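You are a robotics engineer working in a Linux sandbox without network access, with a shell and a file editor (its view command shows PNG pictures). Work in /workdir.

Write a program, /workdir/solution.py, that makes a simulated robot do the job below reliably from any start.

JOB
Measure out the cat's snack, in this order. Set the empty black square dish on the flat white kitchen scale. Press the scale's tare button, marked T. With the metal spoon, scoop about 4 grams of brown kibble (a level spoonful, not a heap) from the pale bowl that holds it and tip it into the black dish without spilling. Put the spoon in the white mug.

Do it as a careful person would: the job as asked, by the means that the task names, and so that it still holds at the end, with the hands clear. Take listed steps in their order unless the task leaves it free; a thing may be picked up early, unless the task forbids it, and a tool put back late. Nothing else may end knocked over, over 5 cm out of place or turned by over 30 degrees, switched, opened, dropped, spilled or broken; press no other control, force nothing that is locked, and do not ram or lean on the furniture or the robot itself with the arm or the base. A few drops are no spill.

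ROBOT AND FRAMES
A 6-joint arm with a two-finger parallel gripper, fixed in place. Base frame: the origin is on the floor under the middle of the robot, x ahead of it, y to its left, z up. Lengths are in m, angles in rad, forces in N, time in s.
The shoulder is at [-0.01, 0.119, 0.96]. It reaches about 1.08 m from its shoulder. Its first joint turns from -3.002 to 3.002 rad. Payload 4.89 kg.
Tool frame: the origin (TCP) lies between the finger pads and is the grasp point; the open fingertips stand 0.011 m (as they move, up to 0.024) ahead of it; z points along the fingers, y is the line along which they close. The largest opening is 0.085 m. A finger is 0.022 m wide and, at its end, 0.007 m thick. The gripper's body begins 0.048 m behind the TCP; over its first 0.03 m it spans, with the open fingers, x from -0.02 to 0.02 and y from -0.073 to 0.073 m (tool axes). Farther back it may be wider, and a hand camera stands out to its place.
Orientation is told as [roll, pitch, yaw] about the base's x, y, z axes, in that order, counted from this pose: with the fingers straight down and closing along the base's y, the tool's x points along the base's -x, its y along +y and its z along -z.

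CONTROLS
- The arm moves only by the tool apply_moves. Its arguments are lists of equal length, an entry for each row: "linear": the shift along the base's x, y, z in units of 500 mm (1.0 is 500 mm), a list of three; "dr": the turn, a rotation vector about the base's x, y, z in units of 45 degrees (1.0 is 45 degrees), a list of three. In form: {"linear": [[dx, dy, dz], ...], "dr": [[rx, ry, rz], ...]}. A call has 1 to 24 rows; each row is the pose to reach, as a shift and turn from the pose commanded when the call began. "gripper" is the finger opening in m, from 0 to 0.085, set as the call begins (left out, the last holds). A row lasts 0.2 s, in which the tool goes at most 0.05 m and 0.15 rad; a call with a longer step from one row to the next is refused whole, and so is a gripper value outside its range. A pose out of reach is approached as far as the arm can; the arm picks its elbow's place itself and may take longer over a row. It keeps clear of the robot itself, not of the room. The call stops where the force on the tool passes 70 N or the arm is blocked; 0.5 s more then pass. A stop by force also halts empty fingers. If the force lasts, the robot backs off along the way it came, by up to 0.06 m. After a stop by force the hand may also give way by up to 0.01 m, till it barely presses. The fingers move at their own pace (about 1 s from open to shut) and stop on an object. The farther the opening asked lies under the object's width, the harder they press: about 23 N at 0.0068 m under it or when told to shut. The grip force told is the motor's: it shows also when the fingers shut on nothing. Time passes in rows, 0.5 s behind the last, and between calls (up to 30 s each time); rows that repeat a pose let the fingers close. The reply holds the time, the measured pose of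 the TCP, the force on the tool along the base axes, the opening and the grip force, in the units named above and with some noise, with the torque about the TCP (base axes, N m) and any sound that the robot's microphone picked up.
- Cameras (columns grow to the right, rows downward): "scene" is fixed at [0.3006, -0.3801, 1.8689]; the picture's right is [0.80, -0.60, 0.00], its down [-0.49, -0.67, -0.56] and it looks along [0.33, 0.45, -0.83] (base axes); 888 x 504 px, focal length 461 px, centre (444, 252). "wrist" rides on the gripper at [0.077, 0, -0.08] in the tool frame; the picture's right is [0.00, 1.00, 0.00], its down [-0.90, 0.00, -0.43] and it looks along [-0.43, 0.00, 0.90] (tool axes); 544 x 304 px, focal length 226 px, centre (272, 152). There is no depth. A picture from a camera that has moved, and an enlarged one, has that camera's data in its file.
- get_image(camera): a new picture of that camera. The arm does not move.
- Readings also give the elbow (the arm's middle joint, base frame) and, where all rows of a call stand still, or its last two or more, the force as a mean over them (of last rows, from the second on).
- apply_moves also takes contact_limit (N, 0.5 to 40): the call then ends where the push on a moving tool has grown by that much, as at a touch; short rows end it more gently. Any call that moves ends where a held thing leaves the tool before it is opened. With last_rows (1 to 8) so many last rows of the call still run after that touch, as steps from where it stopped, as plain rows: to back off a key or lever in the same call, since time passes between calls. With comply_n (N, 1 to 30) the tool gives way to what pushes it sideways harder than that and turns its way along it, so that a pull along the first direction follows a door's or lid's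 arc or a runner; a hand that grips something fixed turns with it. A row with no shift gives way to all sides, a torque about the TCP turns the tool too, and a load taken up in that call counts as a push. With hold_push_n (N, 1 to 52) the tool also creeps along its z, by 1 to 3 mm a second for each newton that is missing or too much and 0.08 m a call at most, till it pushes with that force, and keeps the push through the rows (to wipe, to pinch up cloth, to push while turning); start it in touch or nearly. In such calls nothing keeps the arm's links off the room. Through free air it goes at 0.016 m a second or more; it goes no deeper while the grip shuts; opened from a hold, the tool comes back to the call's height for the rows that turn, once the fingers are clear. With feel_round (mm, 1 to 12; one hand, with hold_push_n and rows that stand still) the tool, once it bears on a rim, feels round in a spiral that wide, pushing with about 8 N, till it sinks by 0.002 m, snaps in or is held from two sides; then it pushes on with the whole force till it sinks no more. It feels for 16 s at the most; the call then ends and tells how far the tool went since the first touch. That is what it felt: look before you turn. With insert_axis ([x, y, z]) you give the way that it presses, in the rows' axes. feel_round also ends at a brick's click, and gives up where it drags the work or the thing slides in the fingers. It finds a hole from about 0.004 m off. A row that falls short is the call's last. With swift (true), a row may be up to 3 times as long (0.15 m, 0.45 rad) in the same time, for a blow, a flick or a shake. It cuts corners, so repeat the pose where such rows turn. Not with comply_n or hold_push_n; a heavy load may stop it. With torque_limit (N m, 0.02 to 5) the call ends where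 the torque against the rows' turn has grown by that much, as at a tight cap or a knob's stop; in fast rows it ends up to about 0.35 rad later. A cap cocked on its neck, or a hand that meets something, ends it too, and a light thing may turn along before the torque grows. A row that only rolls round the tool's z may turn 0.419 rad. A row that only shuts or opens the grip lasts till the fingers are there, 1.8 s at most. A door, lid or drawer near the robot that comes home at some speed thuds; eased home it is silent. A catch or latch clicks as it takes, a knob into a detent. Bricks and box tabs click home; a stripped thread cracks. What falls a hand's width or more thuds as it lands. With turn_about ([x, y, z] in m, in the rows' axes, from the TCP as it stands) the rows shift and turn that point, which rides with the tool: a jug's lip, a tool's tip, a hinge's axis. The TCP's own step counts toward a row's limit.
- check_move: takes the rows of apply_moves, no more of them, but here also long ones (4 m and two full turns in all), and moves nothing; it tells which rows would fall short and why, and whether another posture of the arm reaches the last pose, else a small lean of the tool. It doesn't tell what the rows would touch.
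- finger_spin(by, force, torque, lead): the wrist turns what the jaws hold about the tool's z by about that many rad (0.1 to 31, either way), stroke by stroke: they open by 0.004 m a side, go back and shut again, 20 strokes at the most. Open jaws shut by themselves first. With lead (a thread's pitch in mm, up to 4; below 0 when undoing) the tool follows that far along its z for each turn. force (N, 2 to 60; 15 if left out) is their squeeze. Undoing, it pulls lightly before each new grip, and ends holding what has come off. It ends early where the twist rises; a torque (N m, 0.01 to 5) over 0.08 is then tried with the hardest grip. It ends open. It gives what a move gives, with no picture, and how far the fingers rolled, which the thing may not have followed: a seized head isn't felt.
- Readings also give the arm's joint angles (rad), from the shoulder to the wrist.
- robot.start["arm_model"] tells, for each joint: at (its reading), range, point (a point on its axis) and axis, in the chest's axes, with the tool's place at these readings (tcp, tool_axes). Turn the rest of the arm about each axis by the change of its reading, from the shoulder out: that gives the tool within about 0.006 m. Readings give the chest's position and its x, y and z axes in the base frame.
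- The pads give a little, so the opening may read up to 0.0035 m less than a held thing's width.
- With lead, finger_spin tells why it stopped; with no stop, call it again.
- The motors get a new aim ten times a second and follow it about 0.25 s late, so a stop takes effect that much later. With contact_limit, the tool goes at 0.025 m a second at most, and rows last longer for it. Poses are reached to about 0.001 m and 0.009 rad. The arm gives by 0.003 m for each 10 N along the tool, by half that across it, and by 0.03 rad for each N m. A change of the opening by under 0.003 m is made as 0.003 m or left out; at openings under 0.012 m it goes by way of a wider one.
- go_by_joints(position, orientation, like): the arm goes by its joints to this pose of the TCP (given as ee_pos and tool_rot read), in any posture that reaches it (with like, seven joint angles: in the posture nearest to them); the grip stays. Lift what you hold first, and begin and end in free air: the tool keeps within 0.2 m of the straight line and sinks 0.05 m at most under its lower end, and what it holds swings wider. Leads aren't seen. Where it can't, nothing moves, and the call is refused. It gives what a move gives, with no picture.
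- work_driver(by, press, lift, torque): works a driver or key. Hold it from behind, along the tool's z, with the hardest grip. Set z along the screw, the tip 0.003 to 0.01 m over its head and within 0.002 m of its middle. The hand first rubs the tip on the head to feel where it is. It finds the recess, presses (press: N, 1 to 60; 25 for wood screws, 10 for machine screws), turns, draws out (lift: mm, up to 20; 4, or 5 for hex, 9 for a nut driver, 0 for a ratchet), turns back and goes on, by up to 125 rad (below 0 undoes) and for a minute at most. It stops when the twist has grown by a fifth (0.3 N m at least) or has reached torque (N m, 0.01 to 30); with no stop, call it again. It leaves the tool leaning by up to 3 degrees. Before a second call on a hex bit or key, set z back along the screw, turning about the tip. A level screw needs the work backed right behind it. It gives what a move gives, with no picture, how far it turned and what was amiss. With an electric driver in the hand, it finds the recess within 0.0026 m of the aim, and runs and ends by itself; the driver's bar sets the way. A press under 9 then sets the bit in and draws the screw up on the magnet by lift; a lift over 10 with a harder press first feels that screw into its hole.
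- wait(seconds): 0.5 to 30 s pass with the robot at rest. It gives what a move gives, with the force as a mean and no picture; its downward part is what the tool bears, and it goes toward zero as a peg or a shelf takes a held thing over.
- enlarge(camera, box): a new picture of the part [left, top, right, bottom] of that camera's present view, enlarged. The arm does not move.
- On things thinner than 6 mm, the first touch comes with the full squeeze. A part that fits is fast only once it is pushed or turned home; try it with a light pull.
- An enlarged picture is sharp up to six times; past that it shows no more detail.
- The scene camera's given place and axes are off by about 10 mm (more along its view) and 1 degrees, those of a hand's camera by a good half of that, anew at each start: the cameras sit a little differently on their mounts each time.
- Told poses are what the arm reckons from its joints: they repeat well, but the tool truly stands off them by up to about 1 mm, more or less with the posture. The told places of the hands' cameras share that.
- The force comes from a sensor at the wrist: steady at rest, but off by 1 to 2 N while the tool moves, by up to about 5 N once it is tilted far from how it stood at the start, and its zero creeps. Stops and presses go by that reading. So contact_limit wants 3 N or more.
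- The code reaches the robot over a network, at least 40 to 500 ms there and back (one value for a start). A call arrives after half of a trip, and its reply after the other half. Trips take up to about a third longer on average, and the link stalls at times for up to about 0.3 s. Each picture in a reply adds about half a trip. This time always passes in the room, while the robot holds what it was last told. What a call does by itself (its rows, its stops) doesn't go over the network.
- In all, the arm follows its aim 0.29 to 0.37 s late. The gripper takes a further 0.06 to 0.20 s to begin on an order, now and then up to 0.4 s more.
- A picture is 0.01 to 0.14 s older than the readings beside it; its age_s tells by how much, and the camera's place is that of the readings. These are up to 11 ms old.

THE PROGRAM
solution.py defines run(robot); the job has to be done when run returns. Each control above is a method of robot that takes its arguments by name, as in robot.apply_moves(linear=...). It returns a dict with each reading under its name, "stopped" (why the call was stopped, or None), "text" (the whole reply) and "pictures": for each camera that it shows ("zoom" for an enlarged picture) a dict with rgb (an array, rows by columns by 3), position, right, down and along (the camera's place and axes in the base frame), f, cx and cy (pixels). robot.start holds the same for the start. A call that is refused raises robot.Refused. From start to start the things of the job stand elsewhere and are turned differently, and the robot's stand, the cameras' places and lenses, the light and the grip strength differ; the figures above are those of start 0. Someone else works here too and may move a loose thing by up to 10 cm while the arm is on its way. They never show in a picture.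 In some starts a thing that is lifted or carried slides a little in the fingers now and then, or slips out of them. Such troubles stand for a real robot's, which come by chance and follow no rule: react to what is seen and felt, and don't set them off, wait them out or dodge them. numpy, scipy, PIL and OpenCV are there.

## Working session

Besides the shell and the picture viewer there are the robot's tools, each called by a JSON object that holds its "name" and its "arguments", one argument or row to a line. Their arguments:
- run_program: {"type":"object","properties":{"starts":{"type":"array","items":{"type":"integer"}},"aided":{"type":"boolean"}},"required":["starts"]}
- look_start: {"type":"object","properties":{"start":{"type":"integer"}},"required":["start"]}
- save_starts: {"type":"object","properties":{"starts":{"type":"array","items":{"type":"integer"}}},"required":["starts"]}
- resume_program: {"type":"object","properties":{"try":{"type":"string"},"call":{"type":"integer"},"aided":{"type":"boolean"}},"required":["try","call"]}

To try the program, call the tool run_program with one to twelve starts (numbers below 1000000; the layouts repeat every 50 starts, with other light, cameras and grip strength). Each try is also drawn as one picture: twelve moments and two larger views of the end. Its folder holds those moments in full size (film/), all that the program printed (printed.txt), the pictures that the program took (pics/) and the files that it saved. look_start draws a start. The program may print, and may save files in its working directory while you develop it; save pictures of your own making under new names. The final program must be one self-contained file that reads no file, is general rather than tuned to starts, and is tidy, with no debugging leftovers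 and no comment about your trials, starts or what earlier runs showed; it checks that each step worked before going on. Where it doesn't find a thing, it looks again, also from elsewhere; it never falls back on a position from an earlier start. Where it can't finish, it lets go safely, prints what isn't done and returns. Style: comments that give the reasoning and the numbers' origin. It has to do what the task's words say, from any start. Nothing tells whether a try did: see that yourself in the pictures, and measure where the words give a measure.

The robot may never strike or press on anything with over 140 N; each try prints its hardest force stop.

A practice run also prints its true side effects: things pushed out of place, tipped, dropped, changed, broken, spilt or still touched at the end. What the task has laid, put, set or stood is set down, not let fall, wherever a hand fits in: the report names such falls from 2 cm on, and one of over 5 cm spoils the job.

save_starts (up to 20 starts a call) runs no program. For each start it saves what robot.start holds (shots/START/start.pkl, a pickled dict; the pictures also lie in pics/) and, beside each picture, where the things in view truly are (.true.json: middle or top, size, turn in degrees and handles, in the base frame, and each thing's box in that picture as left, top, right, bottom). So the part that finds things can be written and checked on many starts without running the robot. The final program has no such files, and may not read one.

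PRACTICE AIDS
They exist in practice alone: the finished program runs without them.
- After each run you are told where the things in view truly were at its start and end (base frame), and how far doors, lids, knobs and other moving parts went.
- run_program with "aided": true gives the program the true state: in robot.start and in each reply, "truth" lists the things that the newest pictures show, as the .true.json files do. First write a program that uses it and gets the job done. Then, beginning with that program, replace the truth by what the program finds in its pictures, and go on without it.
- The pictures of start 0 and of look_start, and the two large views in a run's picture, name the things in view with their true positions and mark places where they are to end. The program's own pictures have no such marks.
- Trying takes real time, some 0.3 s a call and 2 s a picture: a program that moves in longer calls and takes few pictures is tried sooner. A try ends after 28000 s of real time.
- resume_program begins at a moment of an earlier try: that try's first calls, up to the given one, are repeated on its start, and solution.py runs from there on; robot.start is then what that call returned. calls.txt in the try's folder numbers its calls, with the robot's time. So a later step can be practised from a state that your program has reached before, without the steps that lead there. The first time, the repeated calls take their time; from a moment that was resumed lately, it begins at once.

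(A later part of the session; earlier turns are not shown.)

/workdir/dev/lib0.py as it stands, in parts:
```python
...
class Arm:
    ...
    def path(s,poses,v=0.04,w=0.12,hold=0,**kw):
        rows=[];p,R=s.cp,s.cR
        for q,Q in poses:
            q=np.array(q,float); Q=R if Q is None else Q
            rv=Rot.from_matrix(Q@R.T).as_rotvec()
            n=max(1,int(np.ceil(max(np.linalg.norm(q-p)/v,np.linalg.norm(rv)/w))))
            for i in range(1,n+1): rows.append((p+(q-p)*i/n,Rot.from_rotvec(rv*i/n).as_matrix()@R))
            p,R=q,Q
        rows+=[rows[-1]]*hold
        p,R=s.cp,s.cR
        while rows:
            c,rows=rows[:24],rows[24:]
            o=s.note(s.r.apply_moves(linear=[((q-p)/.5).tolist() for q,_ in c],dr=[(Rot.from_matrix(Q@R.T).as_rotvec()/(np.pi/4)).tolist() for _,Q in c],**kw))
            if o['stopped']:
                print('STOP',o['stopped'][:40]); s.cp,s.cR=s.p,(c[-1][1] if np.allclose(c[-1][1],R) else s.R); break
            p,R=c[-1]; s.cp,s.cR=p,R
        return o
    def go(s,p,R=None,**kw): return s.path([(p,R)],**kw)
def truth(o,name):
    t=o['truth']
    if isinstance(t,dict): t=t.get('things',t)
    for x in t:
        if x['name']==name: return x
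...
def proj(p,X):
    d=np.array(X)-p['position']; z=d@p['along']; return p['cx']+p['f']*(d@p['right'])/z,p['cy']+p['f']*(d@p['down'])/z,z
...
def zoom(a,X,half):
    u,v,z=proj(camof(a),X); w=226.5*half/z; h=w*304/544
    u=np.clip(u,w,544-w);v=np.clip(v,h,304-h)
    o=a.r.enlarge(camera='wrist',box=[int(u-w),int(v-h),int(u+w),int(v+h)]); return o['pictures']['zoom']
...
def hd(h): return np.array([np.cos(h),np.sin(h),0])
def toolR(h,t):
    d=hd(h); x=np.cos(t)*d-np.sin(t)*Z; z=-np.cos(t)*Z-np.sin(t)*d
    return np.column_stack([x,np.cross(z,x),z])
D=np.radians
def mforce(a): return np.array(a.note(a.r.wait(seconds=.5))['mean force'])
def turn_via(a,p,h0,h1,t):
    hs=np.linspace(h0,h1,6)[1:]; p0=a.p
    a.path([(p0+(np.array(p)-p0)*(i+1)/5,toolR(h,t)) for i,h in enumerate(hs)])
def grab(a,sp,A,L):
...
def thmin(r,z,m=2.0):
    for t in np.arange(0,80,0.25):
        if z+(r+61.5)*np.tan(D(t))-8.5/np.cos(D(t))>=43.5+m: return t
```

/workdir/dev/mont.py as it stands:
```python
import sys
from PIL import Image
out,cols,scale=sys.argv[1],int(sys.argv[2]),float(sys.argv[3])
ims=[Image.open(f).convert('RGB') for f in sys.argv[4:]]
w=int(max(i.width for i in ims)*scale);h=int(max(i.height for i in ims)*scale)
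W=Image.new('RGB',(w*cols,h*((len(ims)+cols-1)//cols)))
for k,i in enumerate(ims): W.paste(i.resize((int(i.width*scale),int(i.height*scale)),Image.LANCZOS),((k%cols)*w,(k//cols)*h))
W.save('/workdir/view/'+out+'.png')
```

{"name": "run_program", "arguments": {
  "starts": [4],
  "aided": true
}}

```text
start 4: the program ran to its end; ended at 70 s after 42 calls; force stops 0; side effects: spoon is still touched; picture: runs/008_start4/film.png
truly, at the start (base frame, m): feeder dish middle [0.592, -0.066, 0.932], turned -162.0 degrees; kitchen scale pan top [0.668, -0.31, 0.928], turned -90.0 degrees; kitchen scale tare button middle [0.564, -0.365, 0.929], slid to -0.0 (shut 0.0, open 0.002); dessert spoon middle [0.603, 0.329, 0.914], turned 1.0 degrees; cat bowl middle [0.62, 0.122, 0.932], turned 19.0 degrees; mug middle [0.816, 0.274, 0.96], turned -120.0 degrees; frother lid middle [0.785, -0.15, 1.098], turned -110.0 degrees; frothing jug middle [0.793, -0.128, 1.022], turned -110.0 degrees; milk frother start button middle [0.727, -0.129, 0.941], slid to -0.0 (shut 0.0, open 0.002); kitchen scale middle [0.65, -0.31, 0.919], turned -90.0 degrees; milk frother middle [0.785, -0.15, 0.939], turned -110.0 degrees
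truly, at the end (base frame, m): feeder dish middle [0.592, -0.066, 0.932], turned -162.0 degrees; dessert spoon middle [0.619, 0.163, 1.015], turned 180.0 degrees; cat bowl middle [0.62, 0.119, 0.932], turned 18.0 degrees; mug middle [0.816, 0.274, 0.96], turned -120.0 degrees; kettle middle [0.852, 0.141, 1.024], turned 125.0 degrees; kettle lid middle [0.868, 0.118, 1.125], turned to -0.0 degrees (shut 0.0, open 82.0); kettle base middle [0.87, 0.115, 0.921], turned 125.0 degrees; washing machine soap drawer middle [0.649, 0.061, 0.758], slid to 0.0 (shut 0.0, open 0.2); small tray middle [0.835, 0.31, 0.916], turned -85.0 degrees; kettle switch middle [0.918, 0.216, 0.948], turned to 0.0 degrees (shut 0.0, open 14.0); frothing jug middle [0.793, -0.128, 1.022], turned -110.0 degrees; frother lid middle [0.785, -0.15, 1.098], turned -110.0 degrees; milk frother middle [0.785, -0.15, 0.939], turned -110.0 degrees
truly, parts that move: kitchen scale tare button slides from 0 (shut) to 2 (open) mm: -0 at the start, -0 to -0 on the way, -0 at the end; milk frother start button slides from 0 (shut) to 2 (open) mm: -0 at the start, -0 to -0 on the way, -0 at the end; washing machine program dial turns from 0 (shut) to 315 (open) degrees: 0 at the start, 0 to 0 on the way, 0 at the end; kettle lid turns from 0 (shut) to 82 (open) degrees: -0 at the start, -0 to -0 on the way, -0 at the end; kettle switch turns from 0 (shut) to 14 (open) degrees: 0 at the start, 0 to 0 on the way, 0 at the end; dishwasher program dial turns from 0 (shut) to 240 (open) degrees: 0 at the start, 0 to 0 on the way, 0 at the end; washing machine soap drawer slides from 0 (shut) to 200 (open) mm: 0 at the start, 0 to 0 on the way, 0 at the end
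STOP stopped in row 6: the force on the tool 
touch [ 7.15802420e-05 -8.29318099e-07 -2.97337760e-04] [-0.1, 0.3, 0.1]
[-0.03  0.32 -0.09]
0.0096 34.4 [0.2, 0.3, 1.8] [ 3.71580242e-04 -8.29318099e-07  6.02662240e-04]
0.0096 [ 0.38  0.5  -0.95] [ 0.08207255 -0.0004015   0.02964194]
level r-0.5 z90.1 th0.1 [-0.1, 0.6, -0.6] [0.62, 0.122] 0 0.992
down r-24.7 z9.1 th62.0 [1.1, -0.5, -1.4] [0.62, 0.122] 62 0.914
mid r4.7 z9.3 th35.4 [0.8, 0.2, -0.4] [0.62, 0.122] 35 0.912
end r39.2 z8.9 th24.6 [0.6, 0.3, -0.6] [0.62, 0.122] 24 0.911
up r54.1 z24.0 th14.7 [0.0, 1.1, -0.9] [0.62, 0.121] 14 0.926
out r24.7 z57.8 th-0.0 [0.0, 0.3, -1.1] [0.62, 0.121] 0 0.96
down r-25.2 z7.9 th61.9 [1.5, -0.6, -0.6] [0.62, 0.121] 62 0.913
mid r5.3 z7.4 th36.3 [0.7, -0.2, -1.0] [0.62, 0.121] 35 0.912
end r40.2 z7.9 th25.3 [0.4, 0.2, -0.9] [0.62, 0.121] 24 0.912
up r53.7 z24.0 th14.8 [0.5, 0.3, -1.1] [0.62, 0.12] 13 0.929
out r25.0 z57.2 th0.1 [-0.5, 0.3, -0.5] [0.62, 0.12] 1 0.958
down r-24.8 z8.1 th62.0 [1.2, -1.5, -0.7] [0.62, 0.12] 60 0.914
end r39.7 z7.5 th25.3 [0.8, 0.8, -0.8] [0.62, 0.12] 23 0.913
up r54.1 z23.8 th14.9 [0.0, 0.2, -0.8] [0.62, 0.119] 12 0.93
out r24.5 z57.7 th0.1 [0.0, 0.5, -0.4] [0.62, 0.119] 2 0.957
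```

```bash
cd /workdir; R=$(ls -d runs/* | tail -1); python3 dev/mont.py a 3 0.9 $(ls $R/pics/*zoom.png)
```

```text
(no output)
```

View /workdir/view/a.png

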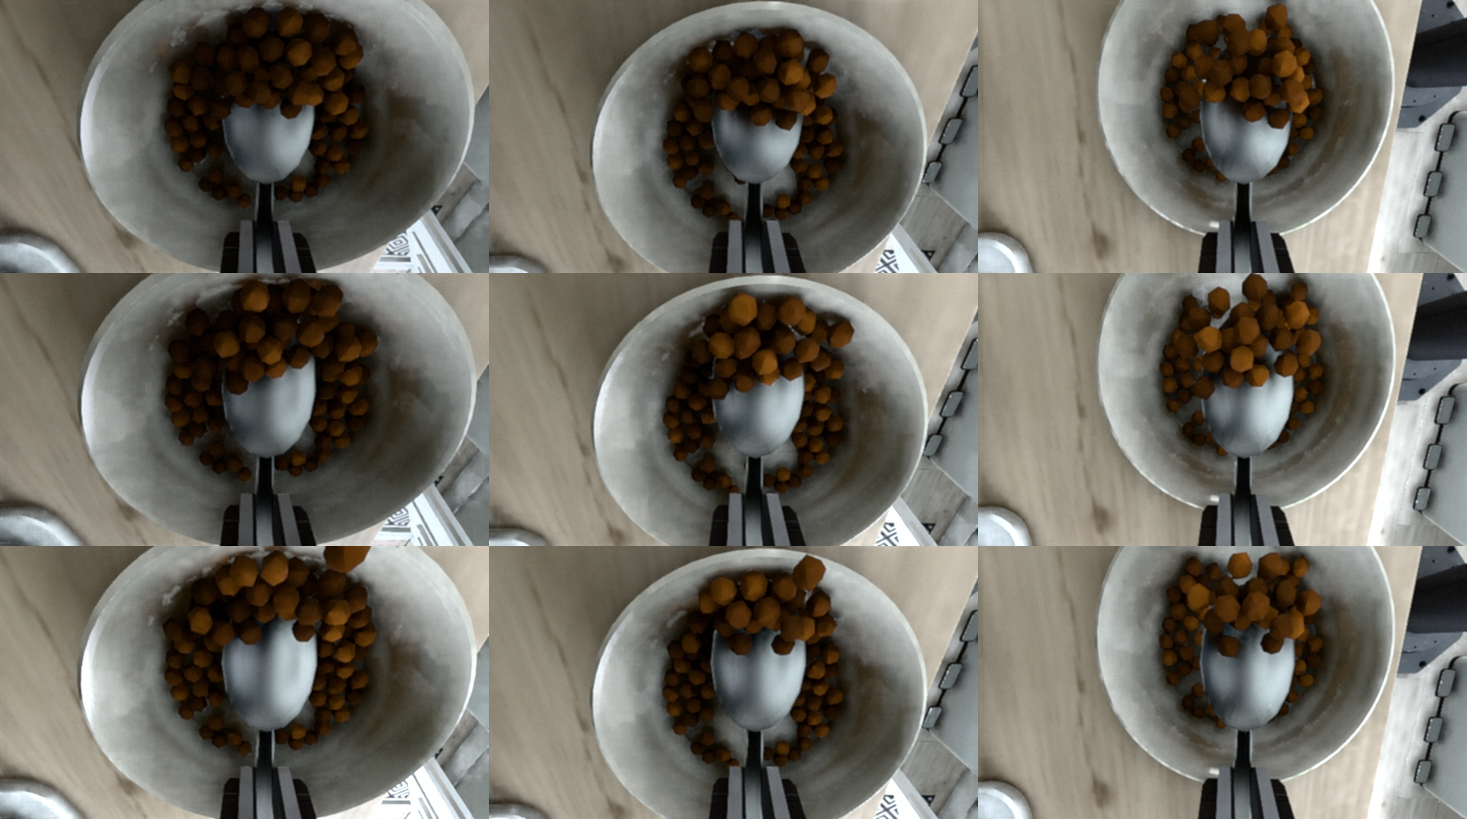

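```bash
cd /workdir && R=runs/008_start4; cat $R/calls.txt | tr '\n' ';' | sed 's/apply_moves/mv/g'; python3 - <<'E'
from PIL import Image
import glob,numpy as np
fs=sorted(glob.glob('/workdir/runs/008_start4/pics/*zoom.png'))
W=Image.new('RGB',(1500,600))
for i,k in enumerate((2,5,8)):
    im=Image.open(fs[k]).crop((195,0,395,240)).resize((500,600),Image.LANCZOS)
    W.paste(Image.fromarray((255*(np.array(im.convert('RGB'))/255)**0.65).astype('uint8')),(i*500,0))
W.save('/workdir/view/a.png')
E
```

```text
1 1.4 s mv;2 4.9 s mv;3 8.8 s mv;4 9.9 s mv;5 11.8 s mv;6 13.1 s wait;7 15.7 s mv;8 17.6 s mv;9 18.8 s mv;10 20.0 s wait;11 25.9 s mv;12 28.0 s mv;13 28.2 s get_image;14 31.4 s mv;15 33.0 s mv;16 34.9 s mv;17 36.6 s mv;18 36.8 s enlarge;19 38.5 s mv;20 38.7 s enlarge;21 40.9 s mv;22 41.1 s enlarge;23 43.5 s mv;24 44.9 s mv;25 46.8 s mv;26 48.6 s mv;27 50.3 s mv;28 50.5 s enlarge;29 52.3 s mv;30 52.5 s enlarge;31 54.6 s mv;32 54.9 s enlarge;33 57.2 s mv;34 58.7 s mv;35 60.6 s mv;36 62.8 s mv;37 63.0 s enlarge;38 64.8 s mv;39 65.0 s enlarge;40 67.2 s mv;41 67.4 s enlarge;42 69.8 s mv;
```

View /workdir/view/a.png

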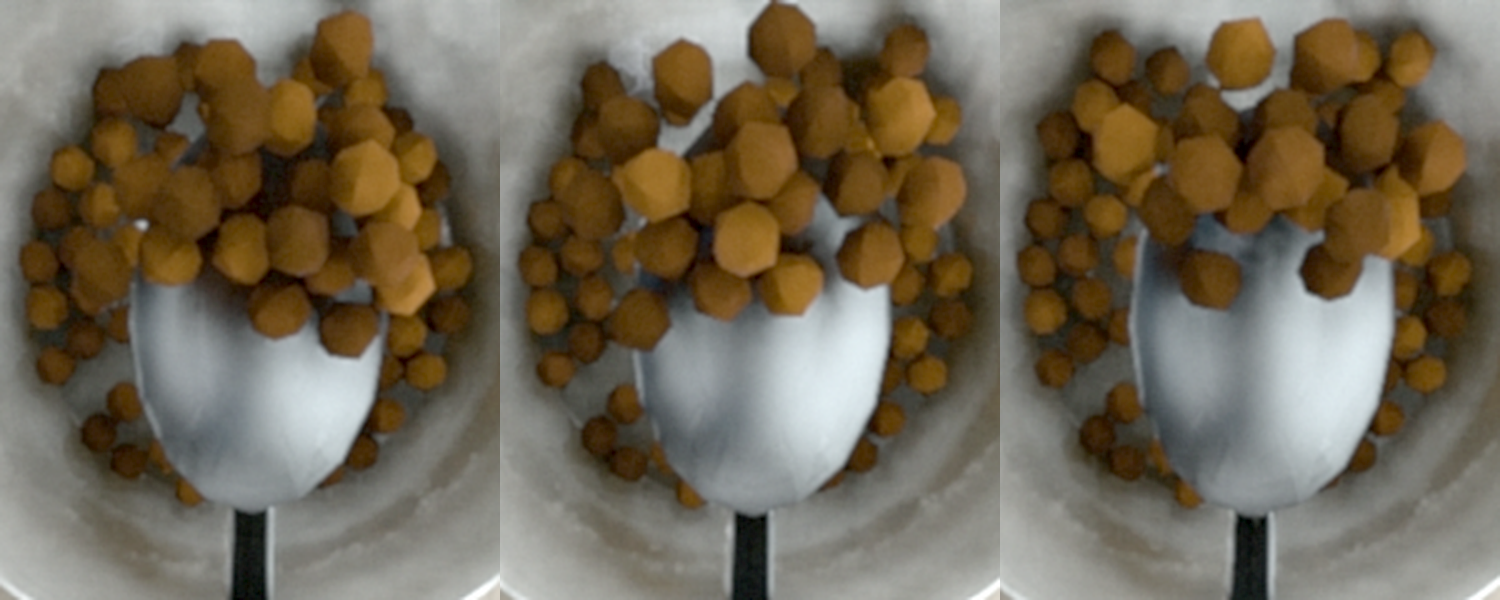

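```bash
cd /workdir && cat dev/lib0.py > solution.py; cat >> solution.py <<'E'
def run(robot):
    a=Arm(robot); A=D(8); tt=np.array([0.08207,-0.0004,0.02964])
    C=np.array([0.62,0.121,0.932]); H=D(270); d=hd(H)
    def pose(r,z,th=None,l=0):
        th=thmin(r,z) if th is None else th
        R=toolR(H,D(th)-A); t=C+d*r/1000+np.cross(Z,d)*l/1000; t[2]=0.91+z/1000; return t-R@tt,R
    def look(): zoom(a,a.p+a.R@(tt*0.85),0.07)
    look()
    sc=robot.get_image(camera='scene')['pictures']['scene']
    def side():
        u,v,z=proj(sc,a.p+a.R@(tt*0.8)); robot.enlarge(camera='scene',box=[int(u-40),int(v-23),int(u+40),int(v+23)])
    side()
    robot.wait(seconds=2); look()
    a.go(*pose(25,90,-15),v=0.01,w=0.05); look(); side()
    a.path([pose(25+s*4,90,-15) for s in (1,-1,1,-1,1,-1,0)]); look()
    a.path([pose(25+s*15,90,-15) for s in (1,-1,1,-1,1,-1,0)]); look()
    a.go(*pose(25,110,-28),v=0.01,w=0.05); look()
    a.go(*pose(25,60,0),v=0.01,w=0.05); look(); side()
    for th in (15,25,35,45):
        a.go(*pose(25,50,th),v=0.01,w=0.05); look()
E
```

```text
(no output)
```

{"name": "resume_program", "arguments": {
  "try": "008_start4",
  "call": 21,
  "aided": true
}}

```text
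start 4: the program ran to its end; ended at 67 s after 25 calls; force stops 0; side effects: spoon is still touched; picture: runs/009_start4/film.png
truly, at the start (base frame, m): feeder dish middle [0.592, -0.066, 0.932], turned -162.0 degrees; kitchen scale pan top [0.668, -0.31, 0.928], turned -90.0 degrees; kitchen scale tare button middle [0.564, -0.365, 0.929], slid to -0.0 (shut 0.0, open 0.002); dessert spoon middle [0.603, 0.329, 0.914], turned 1.0 degrees; cat bowl middle [0.62, 0.122, 0.932], turned 19.0 degrees; mug middle [0.816, 0.274, 0.96], turned -120.0 degrees; frother lid middle [0.785, -0.15, 1.098], turned -110.0 degrees; frothing jug middle [0.793, -0.128, 1.022], turned -110.0 degrees; milk frother start button middle [0.727, -0.129, 0.941], slid to -0.0 (shut 0.0, open 0.002); kitchen scale middle [0.65, -0.31, 0.919], turned -90.0 degrees; milk frother middle [0.785, -0.15, 0.939], turned -110.0 degrees
truly, at the end (base frame, m): feeder dish middle [0.592, -0.066, 0.932], turned -162.0 degrees; kitchen scale pan top [0.668, -0.31, 0.928], turned -90.0 degrees; dessert spoon middle [0.619, 0.161, 1.019], turned 180.0 degrees; cat bowl middle [0.62, 0.121, 0.932], turned 19.0 degrees; mug middle [0.816, 0.274, 0.96], turned -120.0 degrees; kettle middle [0.852, 0.141, 1.024], turned 125.0 degrees; kettle lid middle [0.868, 0.118, 1.125], turned to -0.0 degrees (shut 0.0, open 82.0); kettle base middle [0.87, 0.115, 0.921], turned 125.0 degrees; washing machine soap drawer middle [0.649, 0.061, 0.758], slid to 0.0 (shut 0.0, open 0.2); small tray middle [0.835, 0.31, 0.916], turned -85.0 degrees; kettle switch middle [0.918, 0.216, 0.948], turned to 0.0 degrees (shut 0.0, open 14.0); frothing jug middle [0.793, -0.128, 1.022], turned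 -110.0 degrees; frother lid middle [0.785, -0.15, 1.098], turned -110.0 degrees; milk frother middle [0.785, -0.15, 0.939], turned -110.0 degrees
truly, parts that move: kitchen scale tare button slides from 0 (shut) to 2 (open) mm: -0 at the start, -0 to -0 on the way, -0 at the end; milk frother start button slides from 0 (shut) to 2 (open) mm: -0 at the start, -0 to -0 on the way, -0 at the end; washing machine program dial turns from 0 (shut) to 315 (open) degrees: 0 at the start, 0 to 0 on the way, 0 at the end; kettle lid turns from 0 (shut) to 82 (open) degrees: -0 at the start, -0 to -0 on the way, -0 at the end; kettle switch turns from 0 (shut) to 14 (open) degrees: 0 at the start, 0 to 0 on the way, 0 at the end; dishwasher program dial turns from 0 (shut) to 240 (open) degrees: 0 at the start, 0 to 0 on the way, 0 at the end; washing machine soap drawer slides from 0 (shut) to 200 (open) mm: 0 at the start, 0 to 0 on the way, 0 at the end
```

```bash
cd /workdir; cat > dev/gmont.py <<'E'
import sys,numpy as np
from PIL import Image,ImageDraw
out,cols,w=sys.argv[1],int(sys.argv[2]),int(sys.argv[3])
fs=sys.argv[4:]; h=w*304//544
W=Image.new('RGB',(w*cols,h*((len(fs)+cols-1)//cols)))
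for k,f in enumerate(fs):
    i=Image.open(f).convert('RGB').resize((w,h),Image.LANCZOS); i=Image.fromarray((255*(np.array(i)/255)**0.7).astype('uint8'))
    ImageDraw.Draw(i).text((3,3),f.split('/')[-3][:3]+'/'+f.split('/')[-1][:-4],fill=(255,0,0)); W.paste(i,((k%cols)*w,(k//cols)*h))
W.save('/workdir/view/'+out+'.png')
E
R=$(ls -d runs/* | tail -1); echo $R; python3 dev/gmont.py a 4 440 $(ls $R/pics/*zoom.png | tail -14)
```

```text
runs/009_start4
```

View /workdir/view/a.png

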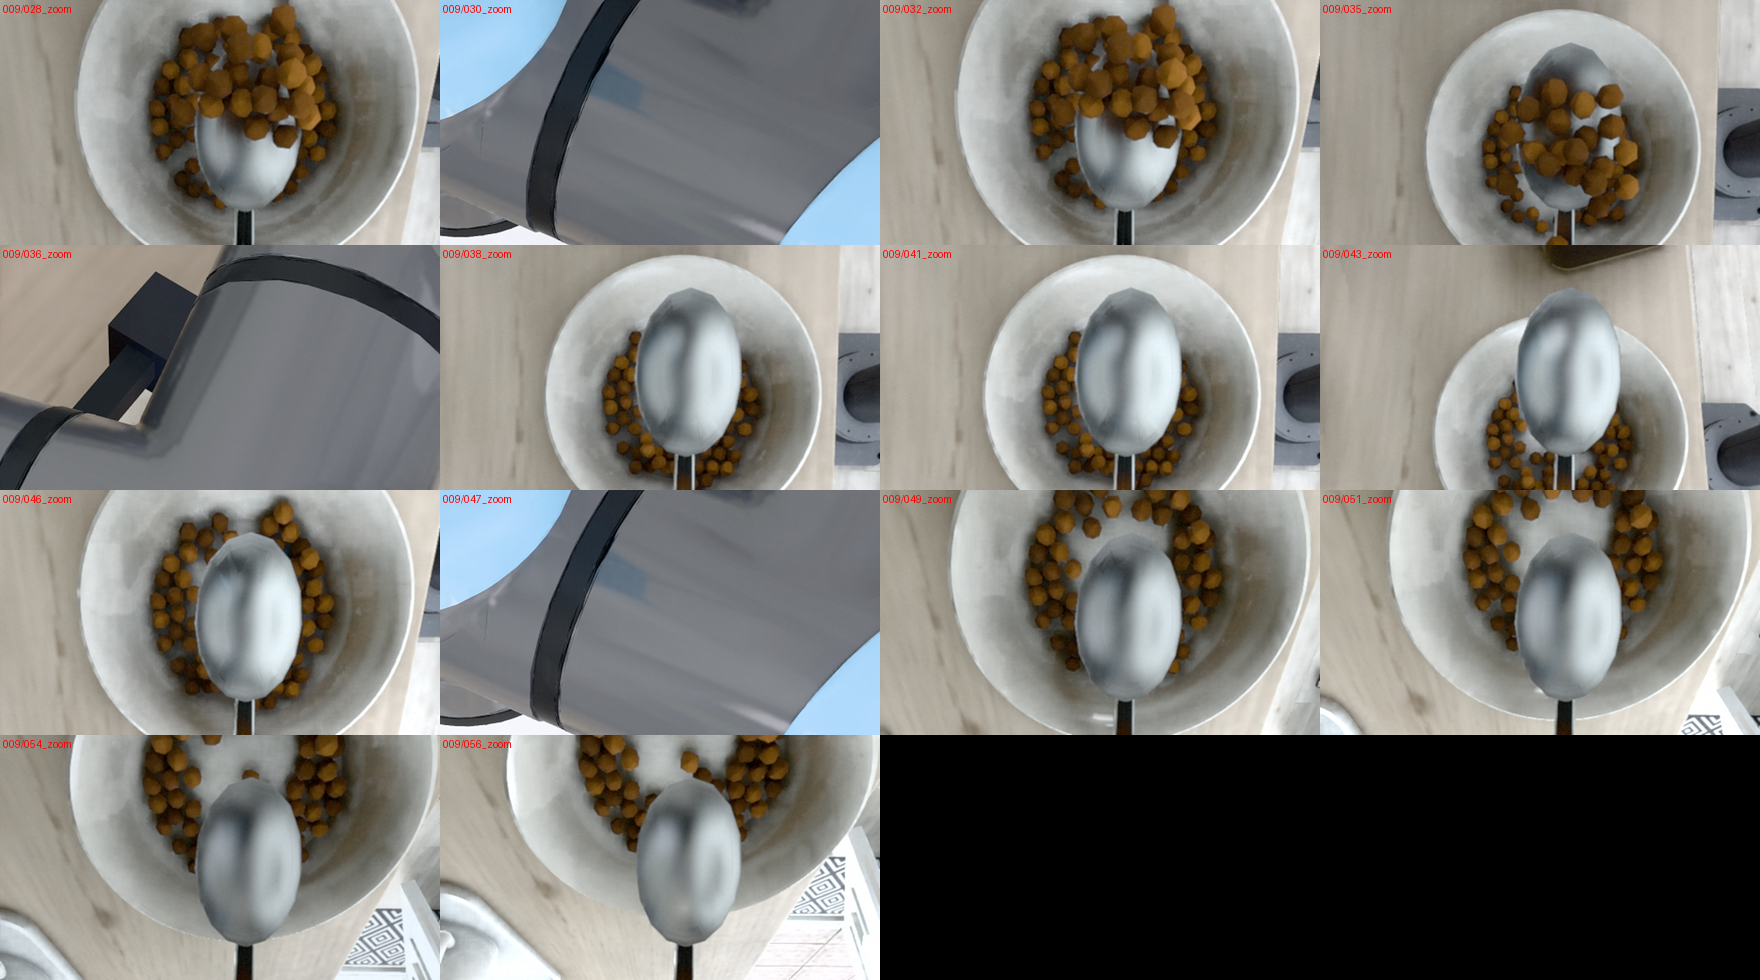

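```bash
cd /workdir && cat dev/lib0.py > solution.py; cat >> solution.py <<'E'
def run(robot):
    a=Arm(robot)
    T={n:truth(robot.start,n) for n in ['dessert spoon','cat bowl','feeder dish','kitchen scale pan','kitchen scale tare button','mug']}
    c=np.array(T['feeder dish']['centre']); psi=(D(T['feeder dish']['yaw'])+np.pi/4)%(np.pi/2)-np.pi/4
    g=c-hd(psi)*0.048; g[2]=0.957
    a.go([a.p[0],a.p[1],1.15]); a.go([g[0],g[1],1.05],toolR(np.pi/2+psi+1e-3,0),gripper=0.03); a.go(g,v=0.02)
    o=a.go(g,gripper=0,hold=3); print('dish',o['opening'],mforce(a))
    a.go(g+0.03*Z,v=0.01); print(mforce(a)); robot.get_image(camera='wrist')
    P=np.array(T['kitchen scale pan']['top']); q=P+[-0.048,0,0.047]
    a.go(q+0.012*Z,toolR(np.pi/2,0),v=0.02); a.go(q-0.004*Z,v=0.002,contact_limit=3); print(a.p-q,mforce(a))
    a.go(a.cp,gripper=0.03,hold=2); a.go(a.cp+0.08*Z)
    B=np.array(T['kitchen scale tare button']['handles'][0]); Dp=B+[0,0.055,-0.003]
    def disp():
        zoom(a,Dp,0.06)
    a.go(B+[0.03,0.05,0.1],toolR(np.pi,0),gripper=0); disp()
    a.go(B+[0,0,0.06]); a.go(B+[0,0,0.03]); a.go(B+[0,0,0.016],v=0.001,contact_limit=8); print('btn',a.p-B,mforce(a)); a.go(B+[0,0,0.06])
    a.go(B+[0.03,0.05,0.1]); disp()
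    A=D(8)
    h,tt=grab(a,T['dessert spoon'],A,0.088)
    C=np.array(T['cat bowl']['centre']); H=D(270); d=hd(H)
    def pose(r,z,th=None,C=C):
        th=thmin(r,z) if th is None else th
        R=toolR(H,D(th)-A); t=C+d*r/1000; t[2]=0.91+z/1000; return t-R@tt,R
    sc=robot.start['pictures']['scene']
    def look(): zoom(a,a.p+a.R@(tt*0.8),0.07)
    def side():
        u,v,z=proj(sc,a.p+a.R@(tt*0.8)); robot.enlarge(camera='scene',box=[int(u-60),int(v-34),int(u+60),int(v+34)])
    turn_via(a,pose(0,90,0)[0],h,H,-A); z0=9
    for k in range(2):
        a.path([pose(-15,50,62),pose(-28,20,64)]); a.go(*pose(-25,z0,62),v=0.003)
        a.path([pose(r,z0) for r in (-15,-5,5,15,25,40)],v=.008)
        a.path([pose(*q) for q in [(45,z0+3),(50,z0+8),(54,24)]],v=0.006,w=0.06)
        a.path([pose(56,35),pose(50,48,2),pose(25,58,0),pose(25,78,0)],v=0.01); look(); side()
        a.go(*pose(130,78,0),v=0.015); look(); side()
        a.go(*pose(20,78,0,P),v=0.02); look(); side()
        a.path([pose(15,60,15,P),pose(10,45,35,P)],v=0.01,w=0.08); look()
        a.path([pose(10,45,50,P)],v=0.01,w=0.08); look()
        a.path([pose(10,70,25,P),pose(20,100,0,P)]); disp()
        a.go(*pose(0,100,0))
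E
```

```text
(no output)
```

{"name": "run_program", "arguments": {
  "starts": [16],
  "aided": true
}}

```text
start 16: the program ran to its end; ended at 140 s after 74 calls; force stops 0; side effects: none; picture: runs/010_start16/film.png
truly, at the start (base frame, m): feeder dish middle [0.612, -0.144, 0.932], turned 100.0 degrees; kitchen scale pan top [0.668, -0.31, 0.928], turned -90.0 degrees; kitchen scale tare button middle [0.564, -0.365, 0.929], slid to -0.0 (shut 0.0, open 0.002); dessert spoon middle [0.577, 0.384, 0.914], turned -35.0 degrees; cat bowl middle [0.629, 0.04, 0.932], turned -96.0 degrees; mug middle [0.816, 0.274, 0.96], turned -120.0 degrees
truly, at the end (base frame, m): feeder dish middle [0.652, -0.102, 0.932], turned 99.0 degrees; kitchen scale pan top [0.668, -0.31, 0.928], turned -90.0 degrees; kitchen scale tare button middle [0.564, -0.365, 0.929], slid to -0.0 (shut 0.0, open 0.002); dessert spoon middle [0.565, 0.367, 0.914], turned -22.0 degrees; cat bowl middle [0.629, 0.04, 0.932], turned -96.0 degrees; mug middle [0.816, 0.274, 0.96], turned -120.0 degrees; kettle middle [0.852, 0.141, 1.024], turned 125.0 degrees; kettle lid middle [0.868, 0.118, 1.125], turned to -0.0 degrees (shut 0.0, open 82.0); kettle base middle [0.87, 0.115, 0.921], turned 125.0 degrees; washing machine soap drawer middle [0.649, 0.061, 0.758], slid to 0.0 (shut 0.0, open 0.2); milk frother start button middle [0.727, -0.129, 0.941], slid to -0.0 (shut 0.0, open 0.002); small tray middle [0.835, 0.31, 0.916], turned -85.0 degrees; frothing jug middle [0.793, -0.128, 1.022], turned -110.0 degrees; frother lid middle [0.785, -0.15, 1.098], turned -110.0 degrees; milk frother middle [0.785, -0.15, 0.939], turned -110.0 degrees; washing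 machine program dial middle [0.558, -0.117, 0.764], turned to 0.0 degrees (shut 0.0, open 315.0)
truly, parts that move: kitchen scale tare button slides from 0 (shut) to 2 (open) mm: -0 at the start, -0 to 1.3 on the way, -0 at the end; milk frother start button slides from 0 (shut) to 2 (open) mm: -0 at the start, -0 to -0 on the way, -0 at the end; washing machine program dial turns from 0 (shut) to 315 (open) degrees: 0 at the start, 0 to 0 on the way, 0 at the end; washing machine power button slides from 0 (shut) to 2 (open) mm: -0 at the start, -0 to -0 on the way, -0 at the end; microwave door turns from 0 (shut) to 100 (open) degrees: 0 at the start, 0 to 0 on the way, 0 at the end; washing machine soap drawer slides from 0 (shut) to 200 (open) mm: 0 at the start, 0 to 0 on the way, 0 at the end; microwave timer dial turns from 0 (shut) to 300 (open) degrees: 0 at the start, 0 to 0 on the way, 0 at the end; dishwasher program dial turns from 0 (shut) to 240 (open) degrees: 0 at the start, 0 to 0 on the way, 0 at the end
dish 0.0 [0.18 0.02 0.28]
[ 0.01 -0.29 -0.72]
[ 0.0003  0.     -0.0039] [0.04 0.11 0.14]
STOP stopped in row 15: the force on the tool
btn [-1.00e-04 -2.00e-04  2.19e-02] [ 0.03 -0.45  2.56]
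STOP stopped in row 6: the force on the tool 
touch [-0.0003525   0.00034029 -0.00039734] [0.5, 0.3, 0.6]
[0.34 0.16 0.36]
0.0097 41.0 [1.1, -0.1, 2.2] [-0.0003525   0.00014029  0.00010266]
STOP stopped in row 2: the held thing left th
0.0 [ 0.29 -0.12 -0.47] [0.08233776 0.00031245 0.02882909]
```

```bash
cd /workdir; R=$(ls -d runs/* | tail -1); echo $R; python3 dev/gmont.py a 5 380 $(ls $R/pics/*.png | grep -v 000_)
```

```text
runs/010_start16
```

View /workdir/view/a.png

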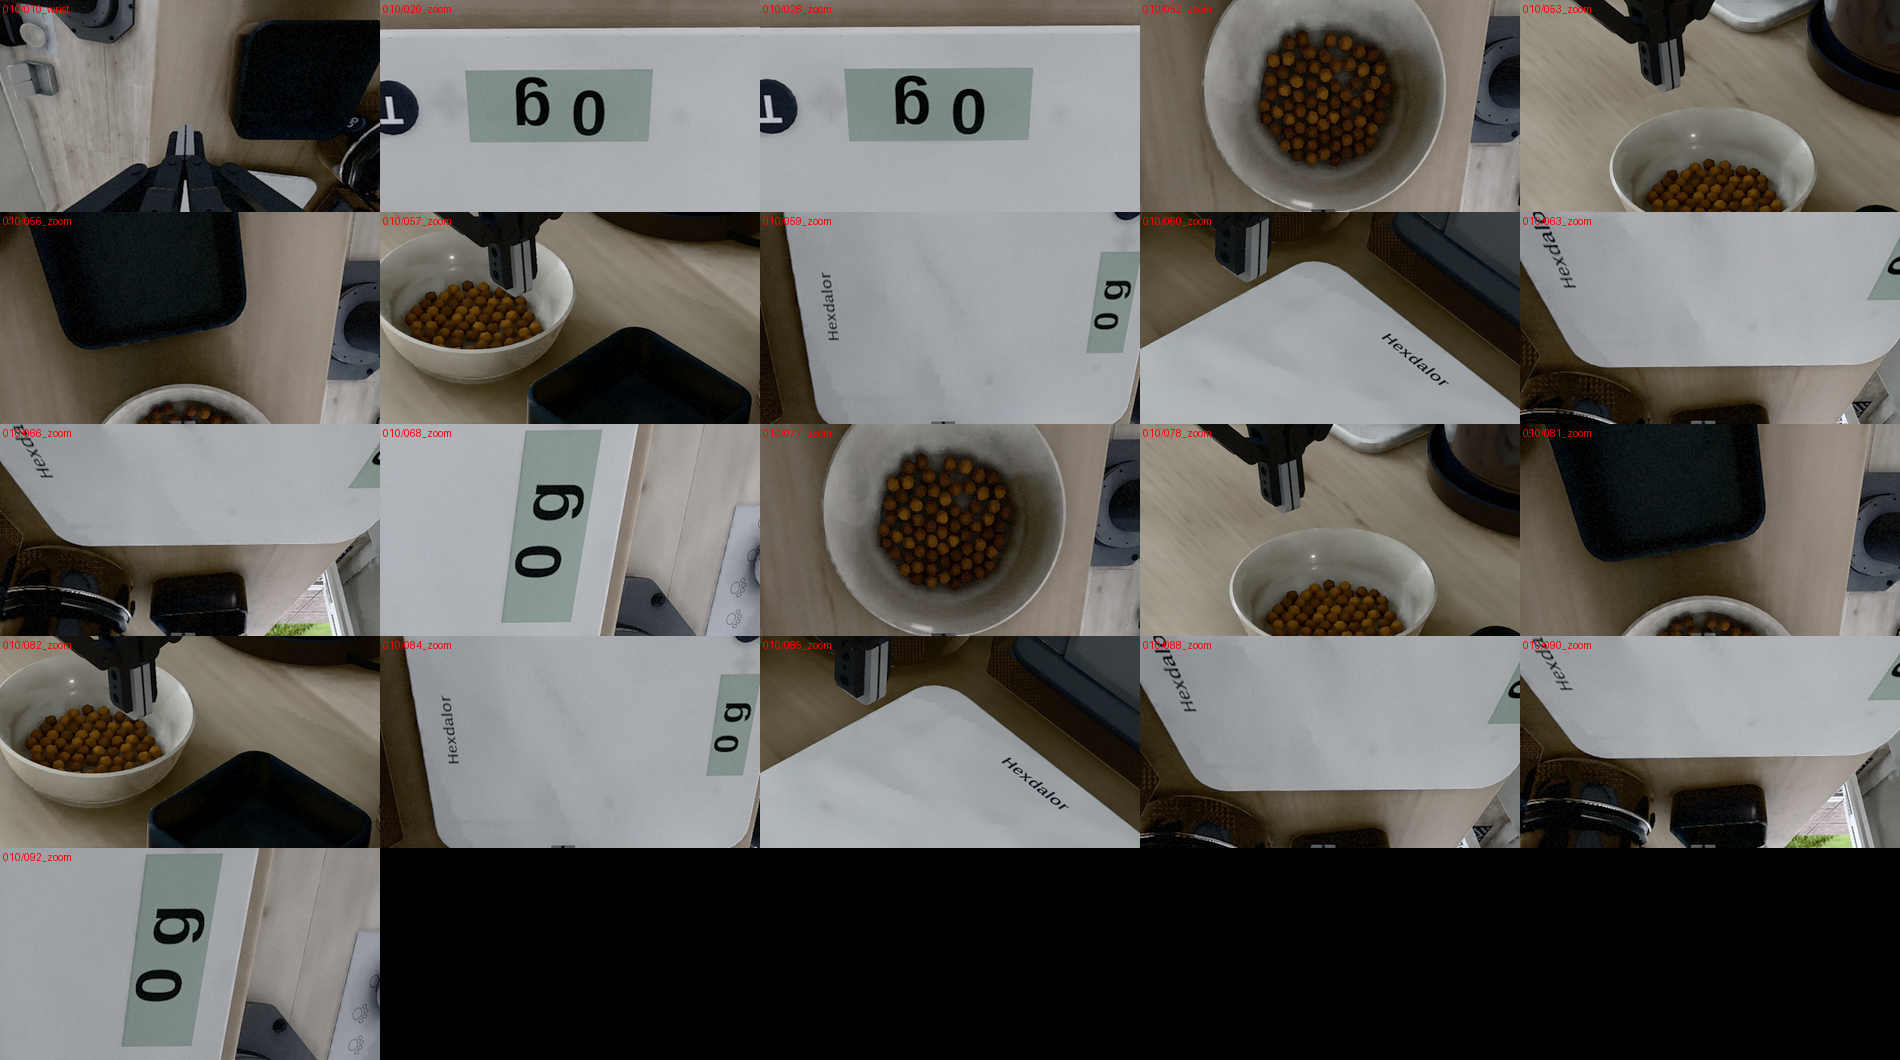

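```bash
cd /workdir && grep -n "held" -r runs/010_start16/calls.txt | head -3; python3 - <<'E'
s=open('solution.py').read()
s=s.replace("""    c=np.array(T['feeder dish']['centre']);""","""    def fresh(n):
        c=np.array(T[n]['centre']); a.go([a.p[0],a.p[1],1.12]); a.go([c[0],c[1],1.08],toolR(np.pi,0)); robot.get_image(camera='wrist'); mforce(a); T[n]=truth(a.o,n)
    fresh('feeder dish')
    c=np.array(T['feeder dish']['centre']);""")
s=s.replace("    a.go([a.p[0],a.p[1],1.15]); a.go([g[0]","    a.go([g[0]")
s=s.replace("    h,tt=grab(","    fresh('dessert spoon')\n    h,tt=grab(").replace("    C=np.array(T['cat bowl']['centre'])","    assert a.o['opening']>0.005\n    C=np.array((truth(a.o,'cat bowl') or T['cat bowl'])['centre'])")
s=s.replace("print(mforce(a)); robot.get_image(camera='wrist')","print(mforce(a))")
open('solution.py','w').write(s)
E
```

```text
(no output)
```

{"name": "run_program", "arguments": {
  "starts": [12],
  "aided": true
}}

```text
start 12: the program ran to its end; ended at 134 s after 79 calls; force stops 0; side effects: spoon is still touched; picture: runs/011_start12/film.png
truly, at the start (base frame, m): feeder dish middle [0.641, -0.086, 0.932], turned -2.0 degrees; kitchen scale pan top [0.668, -0.31, 0.928], turned -90.0 degrees; kitchen scale tare button middle [0.564, -0.365, 0.929], slid to -0.0 (shut 0.0, open 0.002); dessert spoon middle [0.621, 0.365, 0.914], turned 109.0 degrees; cat bowl middle [0.589, 0.083, 0.932], turned -152.0 degrees; mug middle [0.816, 0.274, 0.96], turned -120.0 degrees; kettle lid middle [0.868, 0.118, 1.125], turned to -0.0 degrees (shut 0.0, open 82.0); frother lid middle [0.785, -0.15, 1.098], turned -110.0 degrees
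truly, at the end (base frame, m): feeder dish middle [0.669, -0.31, 0.95], turned 0.0 degrees; kitchen scale pan top [0.668, -0.31, 0.928], turned -90.0 degrees; kitchen scale tare button middle [0.564, -0.365, 0.929], slid to -0.0 (shut 0.0, open 0.002); dessert spoon middle [0.588, 0.172, 1.006], turned 180.0 degrees; cat bowl middle [0.589, 0.082, 0.932], turned -152.0 degrees; mug middle [0.816, 0.274, 0.96], turned -120.0 degrees; kettle middle [0.852, 0.141, 1.024], turned 125.0 degrees; washing machine soap drawer middle [0.649, 0.061, 0.758], slid to 0.0 (shut 0.0, open 0.2); kettle lid middle [0.868, 0.118, 1.125], turned to -0.0 degrees (shut 0.0, open 82.0); small tray middle [0.835, 0.31, 0.916], turned -85.0 degrees; kettle base middle [0.87, 0.115, 0.921], turned 125.0 degrees; milk frother start button middle [0.727, -0.129, 0.941], slid to -0.0 (shut 0.0, open 0.002); frothing jug middle [0.793, -0.128, 1.022], turned -110.0 degrees; frother lid middle [0.785, -0.15, 1.098], turned -110.0 degrees; milk frother middle [0.785, -0.15, 0.939], turned -110.0 degrees; washing machine program dial middle [0.558, -0.117, 0.764], turned to 0.0 degrees (shut 0.0, open 315.0)
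truly, parts that move: kitchen scale tare button slides from 0 (shut) to 2 (open) mm: -0 at the start, -0 to 1.5 on the way, -0 at the end; kettle lid turns from 0 (shut) to 82 (open) degrees: -0 at the start, -0 to -0 on the way, -0 at the end; milk frother start button slides from 0 (shut) to 2 (open) mm: -0 at the start, -0 to -0 on the way, -0 at the end; washing machine soap drawer slides from 0 (shut) to 200 (open) mm: 0 at the start, 0 to 0 on the way, 0 at the end; washing machine program dial turns from 0 (shut) to 315 (open) degrees: 0 at the start, 0 to 0 on the way, 0 at the end; washing machine power button slides from 0 (shut) to 2 (open) mm: -0 at the start, -0 to -0 on the way, -0 at the end; microwave door turns from 0 (shut) to 100 (open) degrees: 0 at the start, 0 to 0 on the way, 0 at the end; microwave timer dial turns from 0 (shut) to 300 (open) degrees: 0 at the start, 0 to 0 on the way, 0 at the end
dish 0.0028 [-0.1   0.95  0.11]
[ 0.12  0.57 -1.34]
STOP stopped in row 9: the force on the tool 
[-0.0002  0.     -0.0003] [ 0.29  0.51 -0.03]
STOP stopped in row 15: the force on the tool
btn [ 0.0007 -0.0004  0.0216] [-0.08  0.43  1.9 ]
STOP stopped in row 6: the force on the tool 
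touch [-0.000322    0.0004353  -0.00059734] [0.5, 0.9, 0.1]
[0.41 0.84 0.23]
0.0096 23.6 [0.1, 1.4, 1.9] [-0.000522    0.0004353   0.00010266]
0.0096 [-0.06  0.55 -1.25] [ 0.08175479 -0.00083041  0.02918056]
```

```bash
cd /workdir; R=$(ls -d runs/* | tail -1); echo $R; python3 dev/gmont.py a 5 380 $(ls $R/pics/*zoom.png | grep -v 000_)
```

```text
runs/011_start12
```

View /workdir/view/a.png

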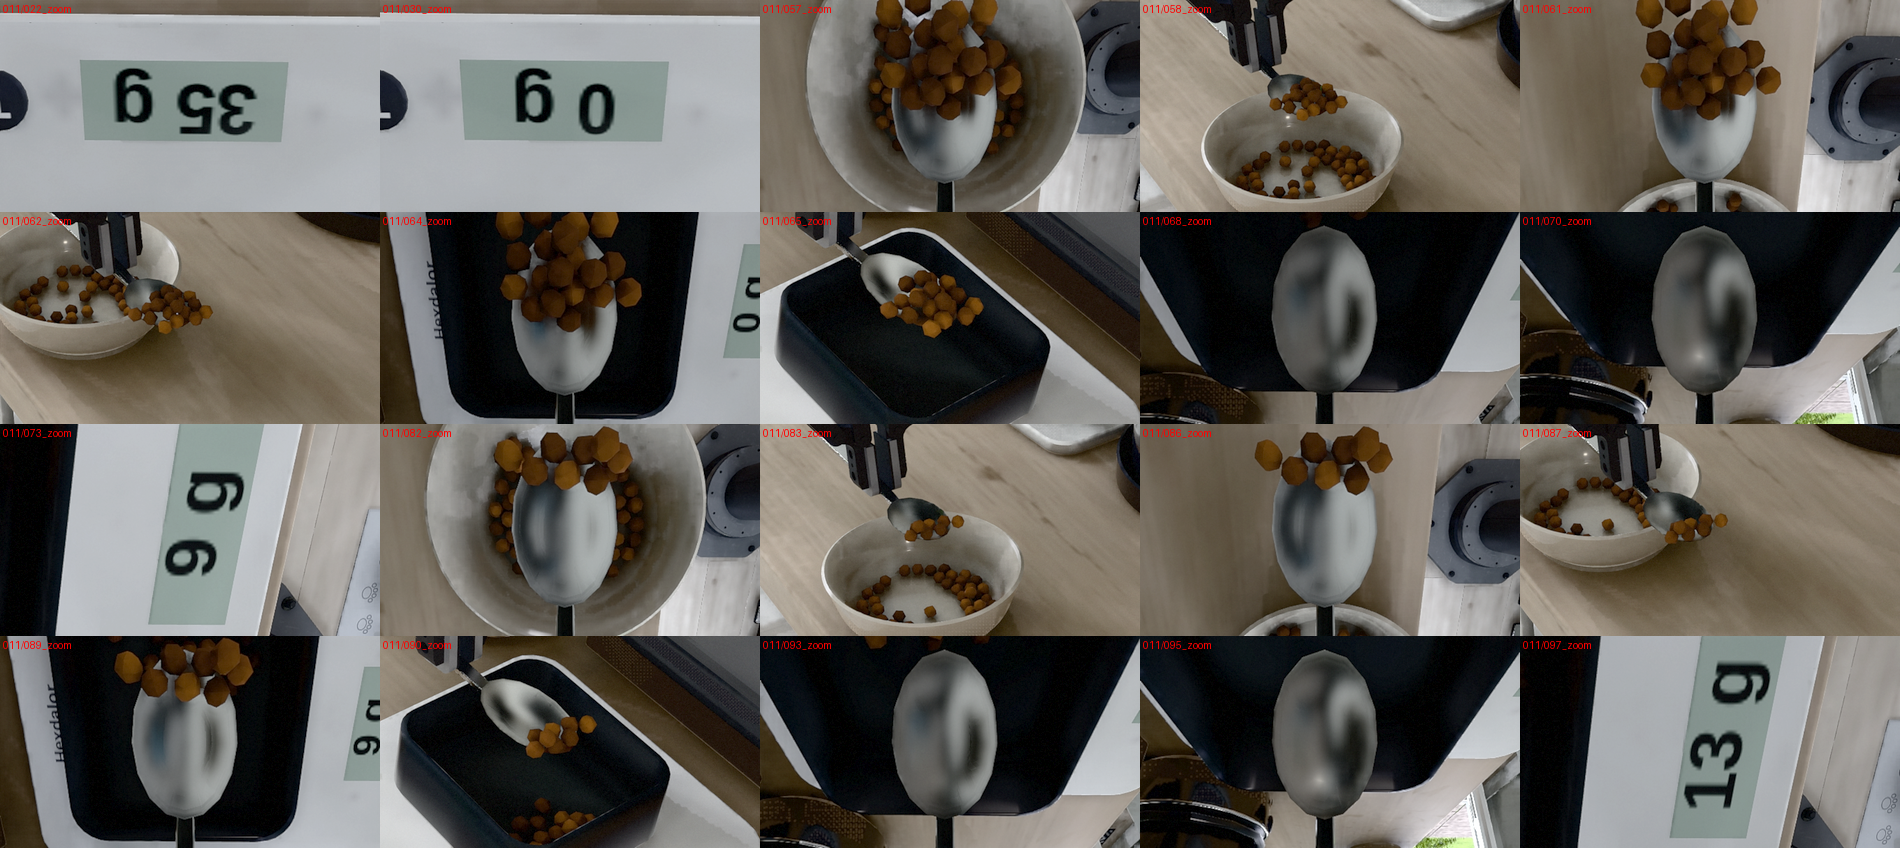

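```bash
cd /workdir && python3 - <<'E'
from PIL import Image
import numpy as np
R='/workdir/runs/011_start12/pics/'
W=Image.new('RGB',(1600,800))
for i,(f,b) in enumerate([('061',(130,0,430,300)),('086',(130,0,430,300)),('062',(250,110,470,330)),('087',(250,110,470,330)),('064',(130,0,430,300)),('089',(130,0,430,300)),('065',(300,80,580,360)),('090',(270,80,550,360))]):
    im=Image.open(R+f+'_zoom.png').convert('RGB').crop(b).resize((400,400),Image.LANCZOS)
    W.paste(Image.fromarray((255*(np.array(im)/255)**0.6).astype('uint8')),(i%4*400,i//4*400))
W.save('/workdir/view/a.png')
E
cat runs/011_start12/calls.txt | tr '\n' ';' | sed 's/apply_moves/mv/g' | cut -c300-900
```

```text
.0 s mv;24 42.3 s enlarge;25 43.9 s mv;26 48.5 s mv;27 48.8 s get_image;28 50.3 s wait;29 51.5 s mv;30 52.8 s mv;31 54.9 s mv;32 56.0 s mv;33 58.0 s mv;34 59.3 s wait;35 62.0 s mv;36 63.9 s mv;37 65.2 s mv;38 66.4 s wait;39 70.3 s mv;40 73.4 s mv;41 75.0 s mv;42 77.7 s mv;43 79.4 s mv;44 81.9 s mv;45 82.2 s enlarge;46 82.6 s enlarge;47 85.2 s mv;48 85.5 s enlarge;49 85.9 s enlarge;50 90.0 s mv;51 90.2 s enlarge;52 90.6 s enlarge;53 93.5 s mv;54 93.8 s enlarge;55 95.6 s mv;56 95.9 s enlarge;57 98.5 s mv;58 98.8 s enlarge;59 102.0 s mv;60 105.1 s mv;61 106.8 s mv;62 109.5 s mv;63 111.1 s mv;64 11
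```

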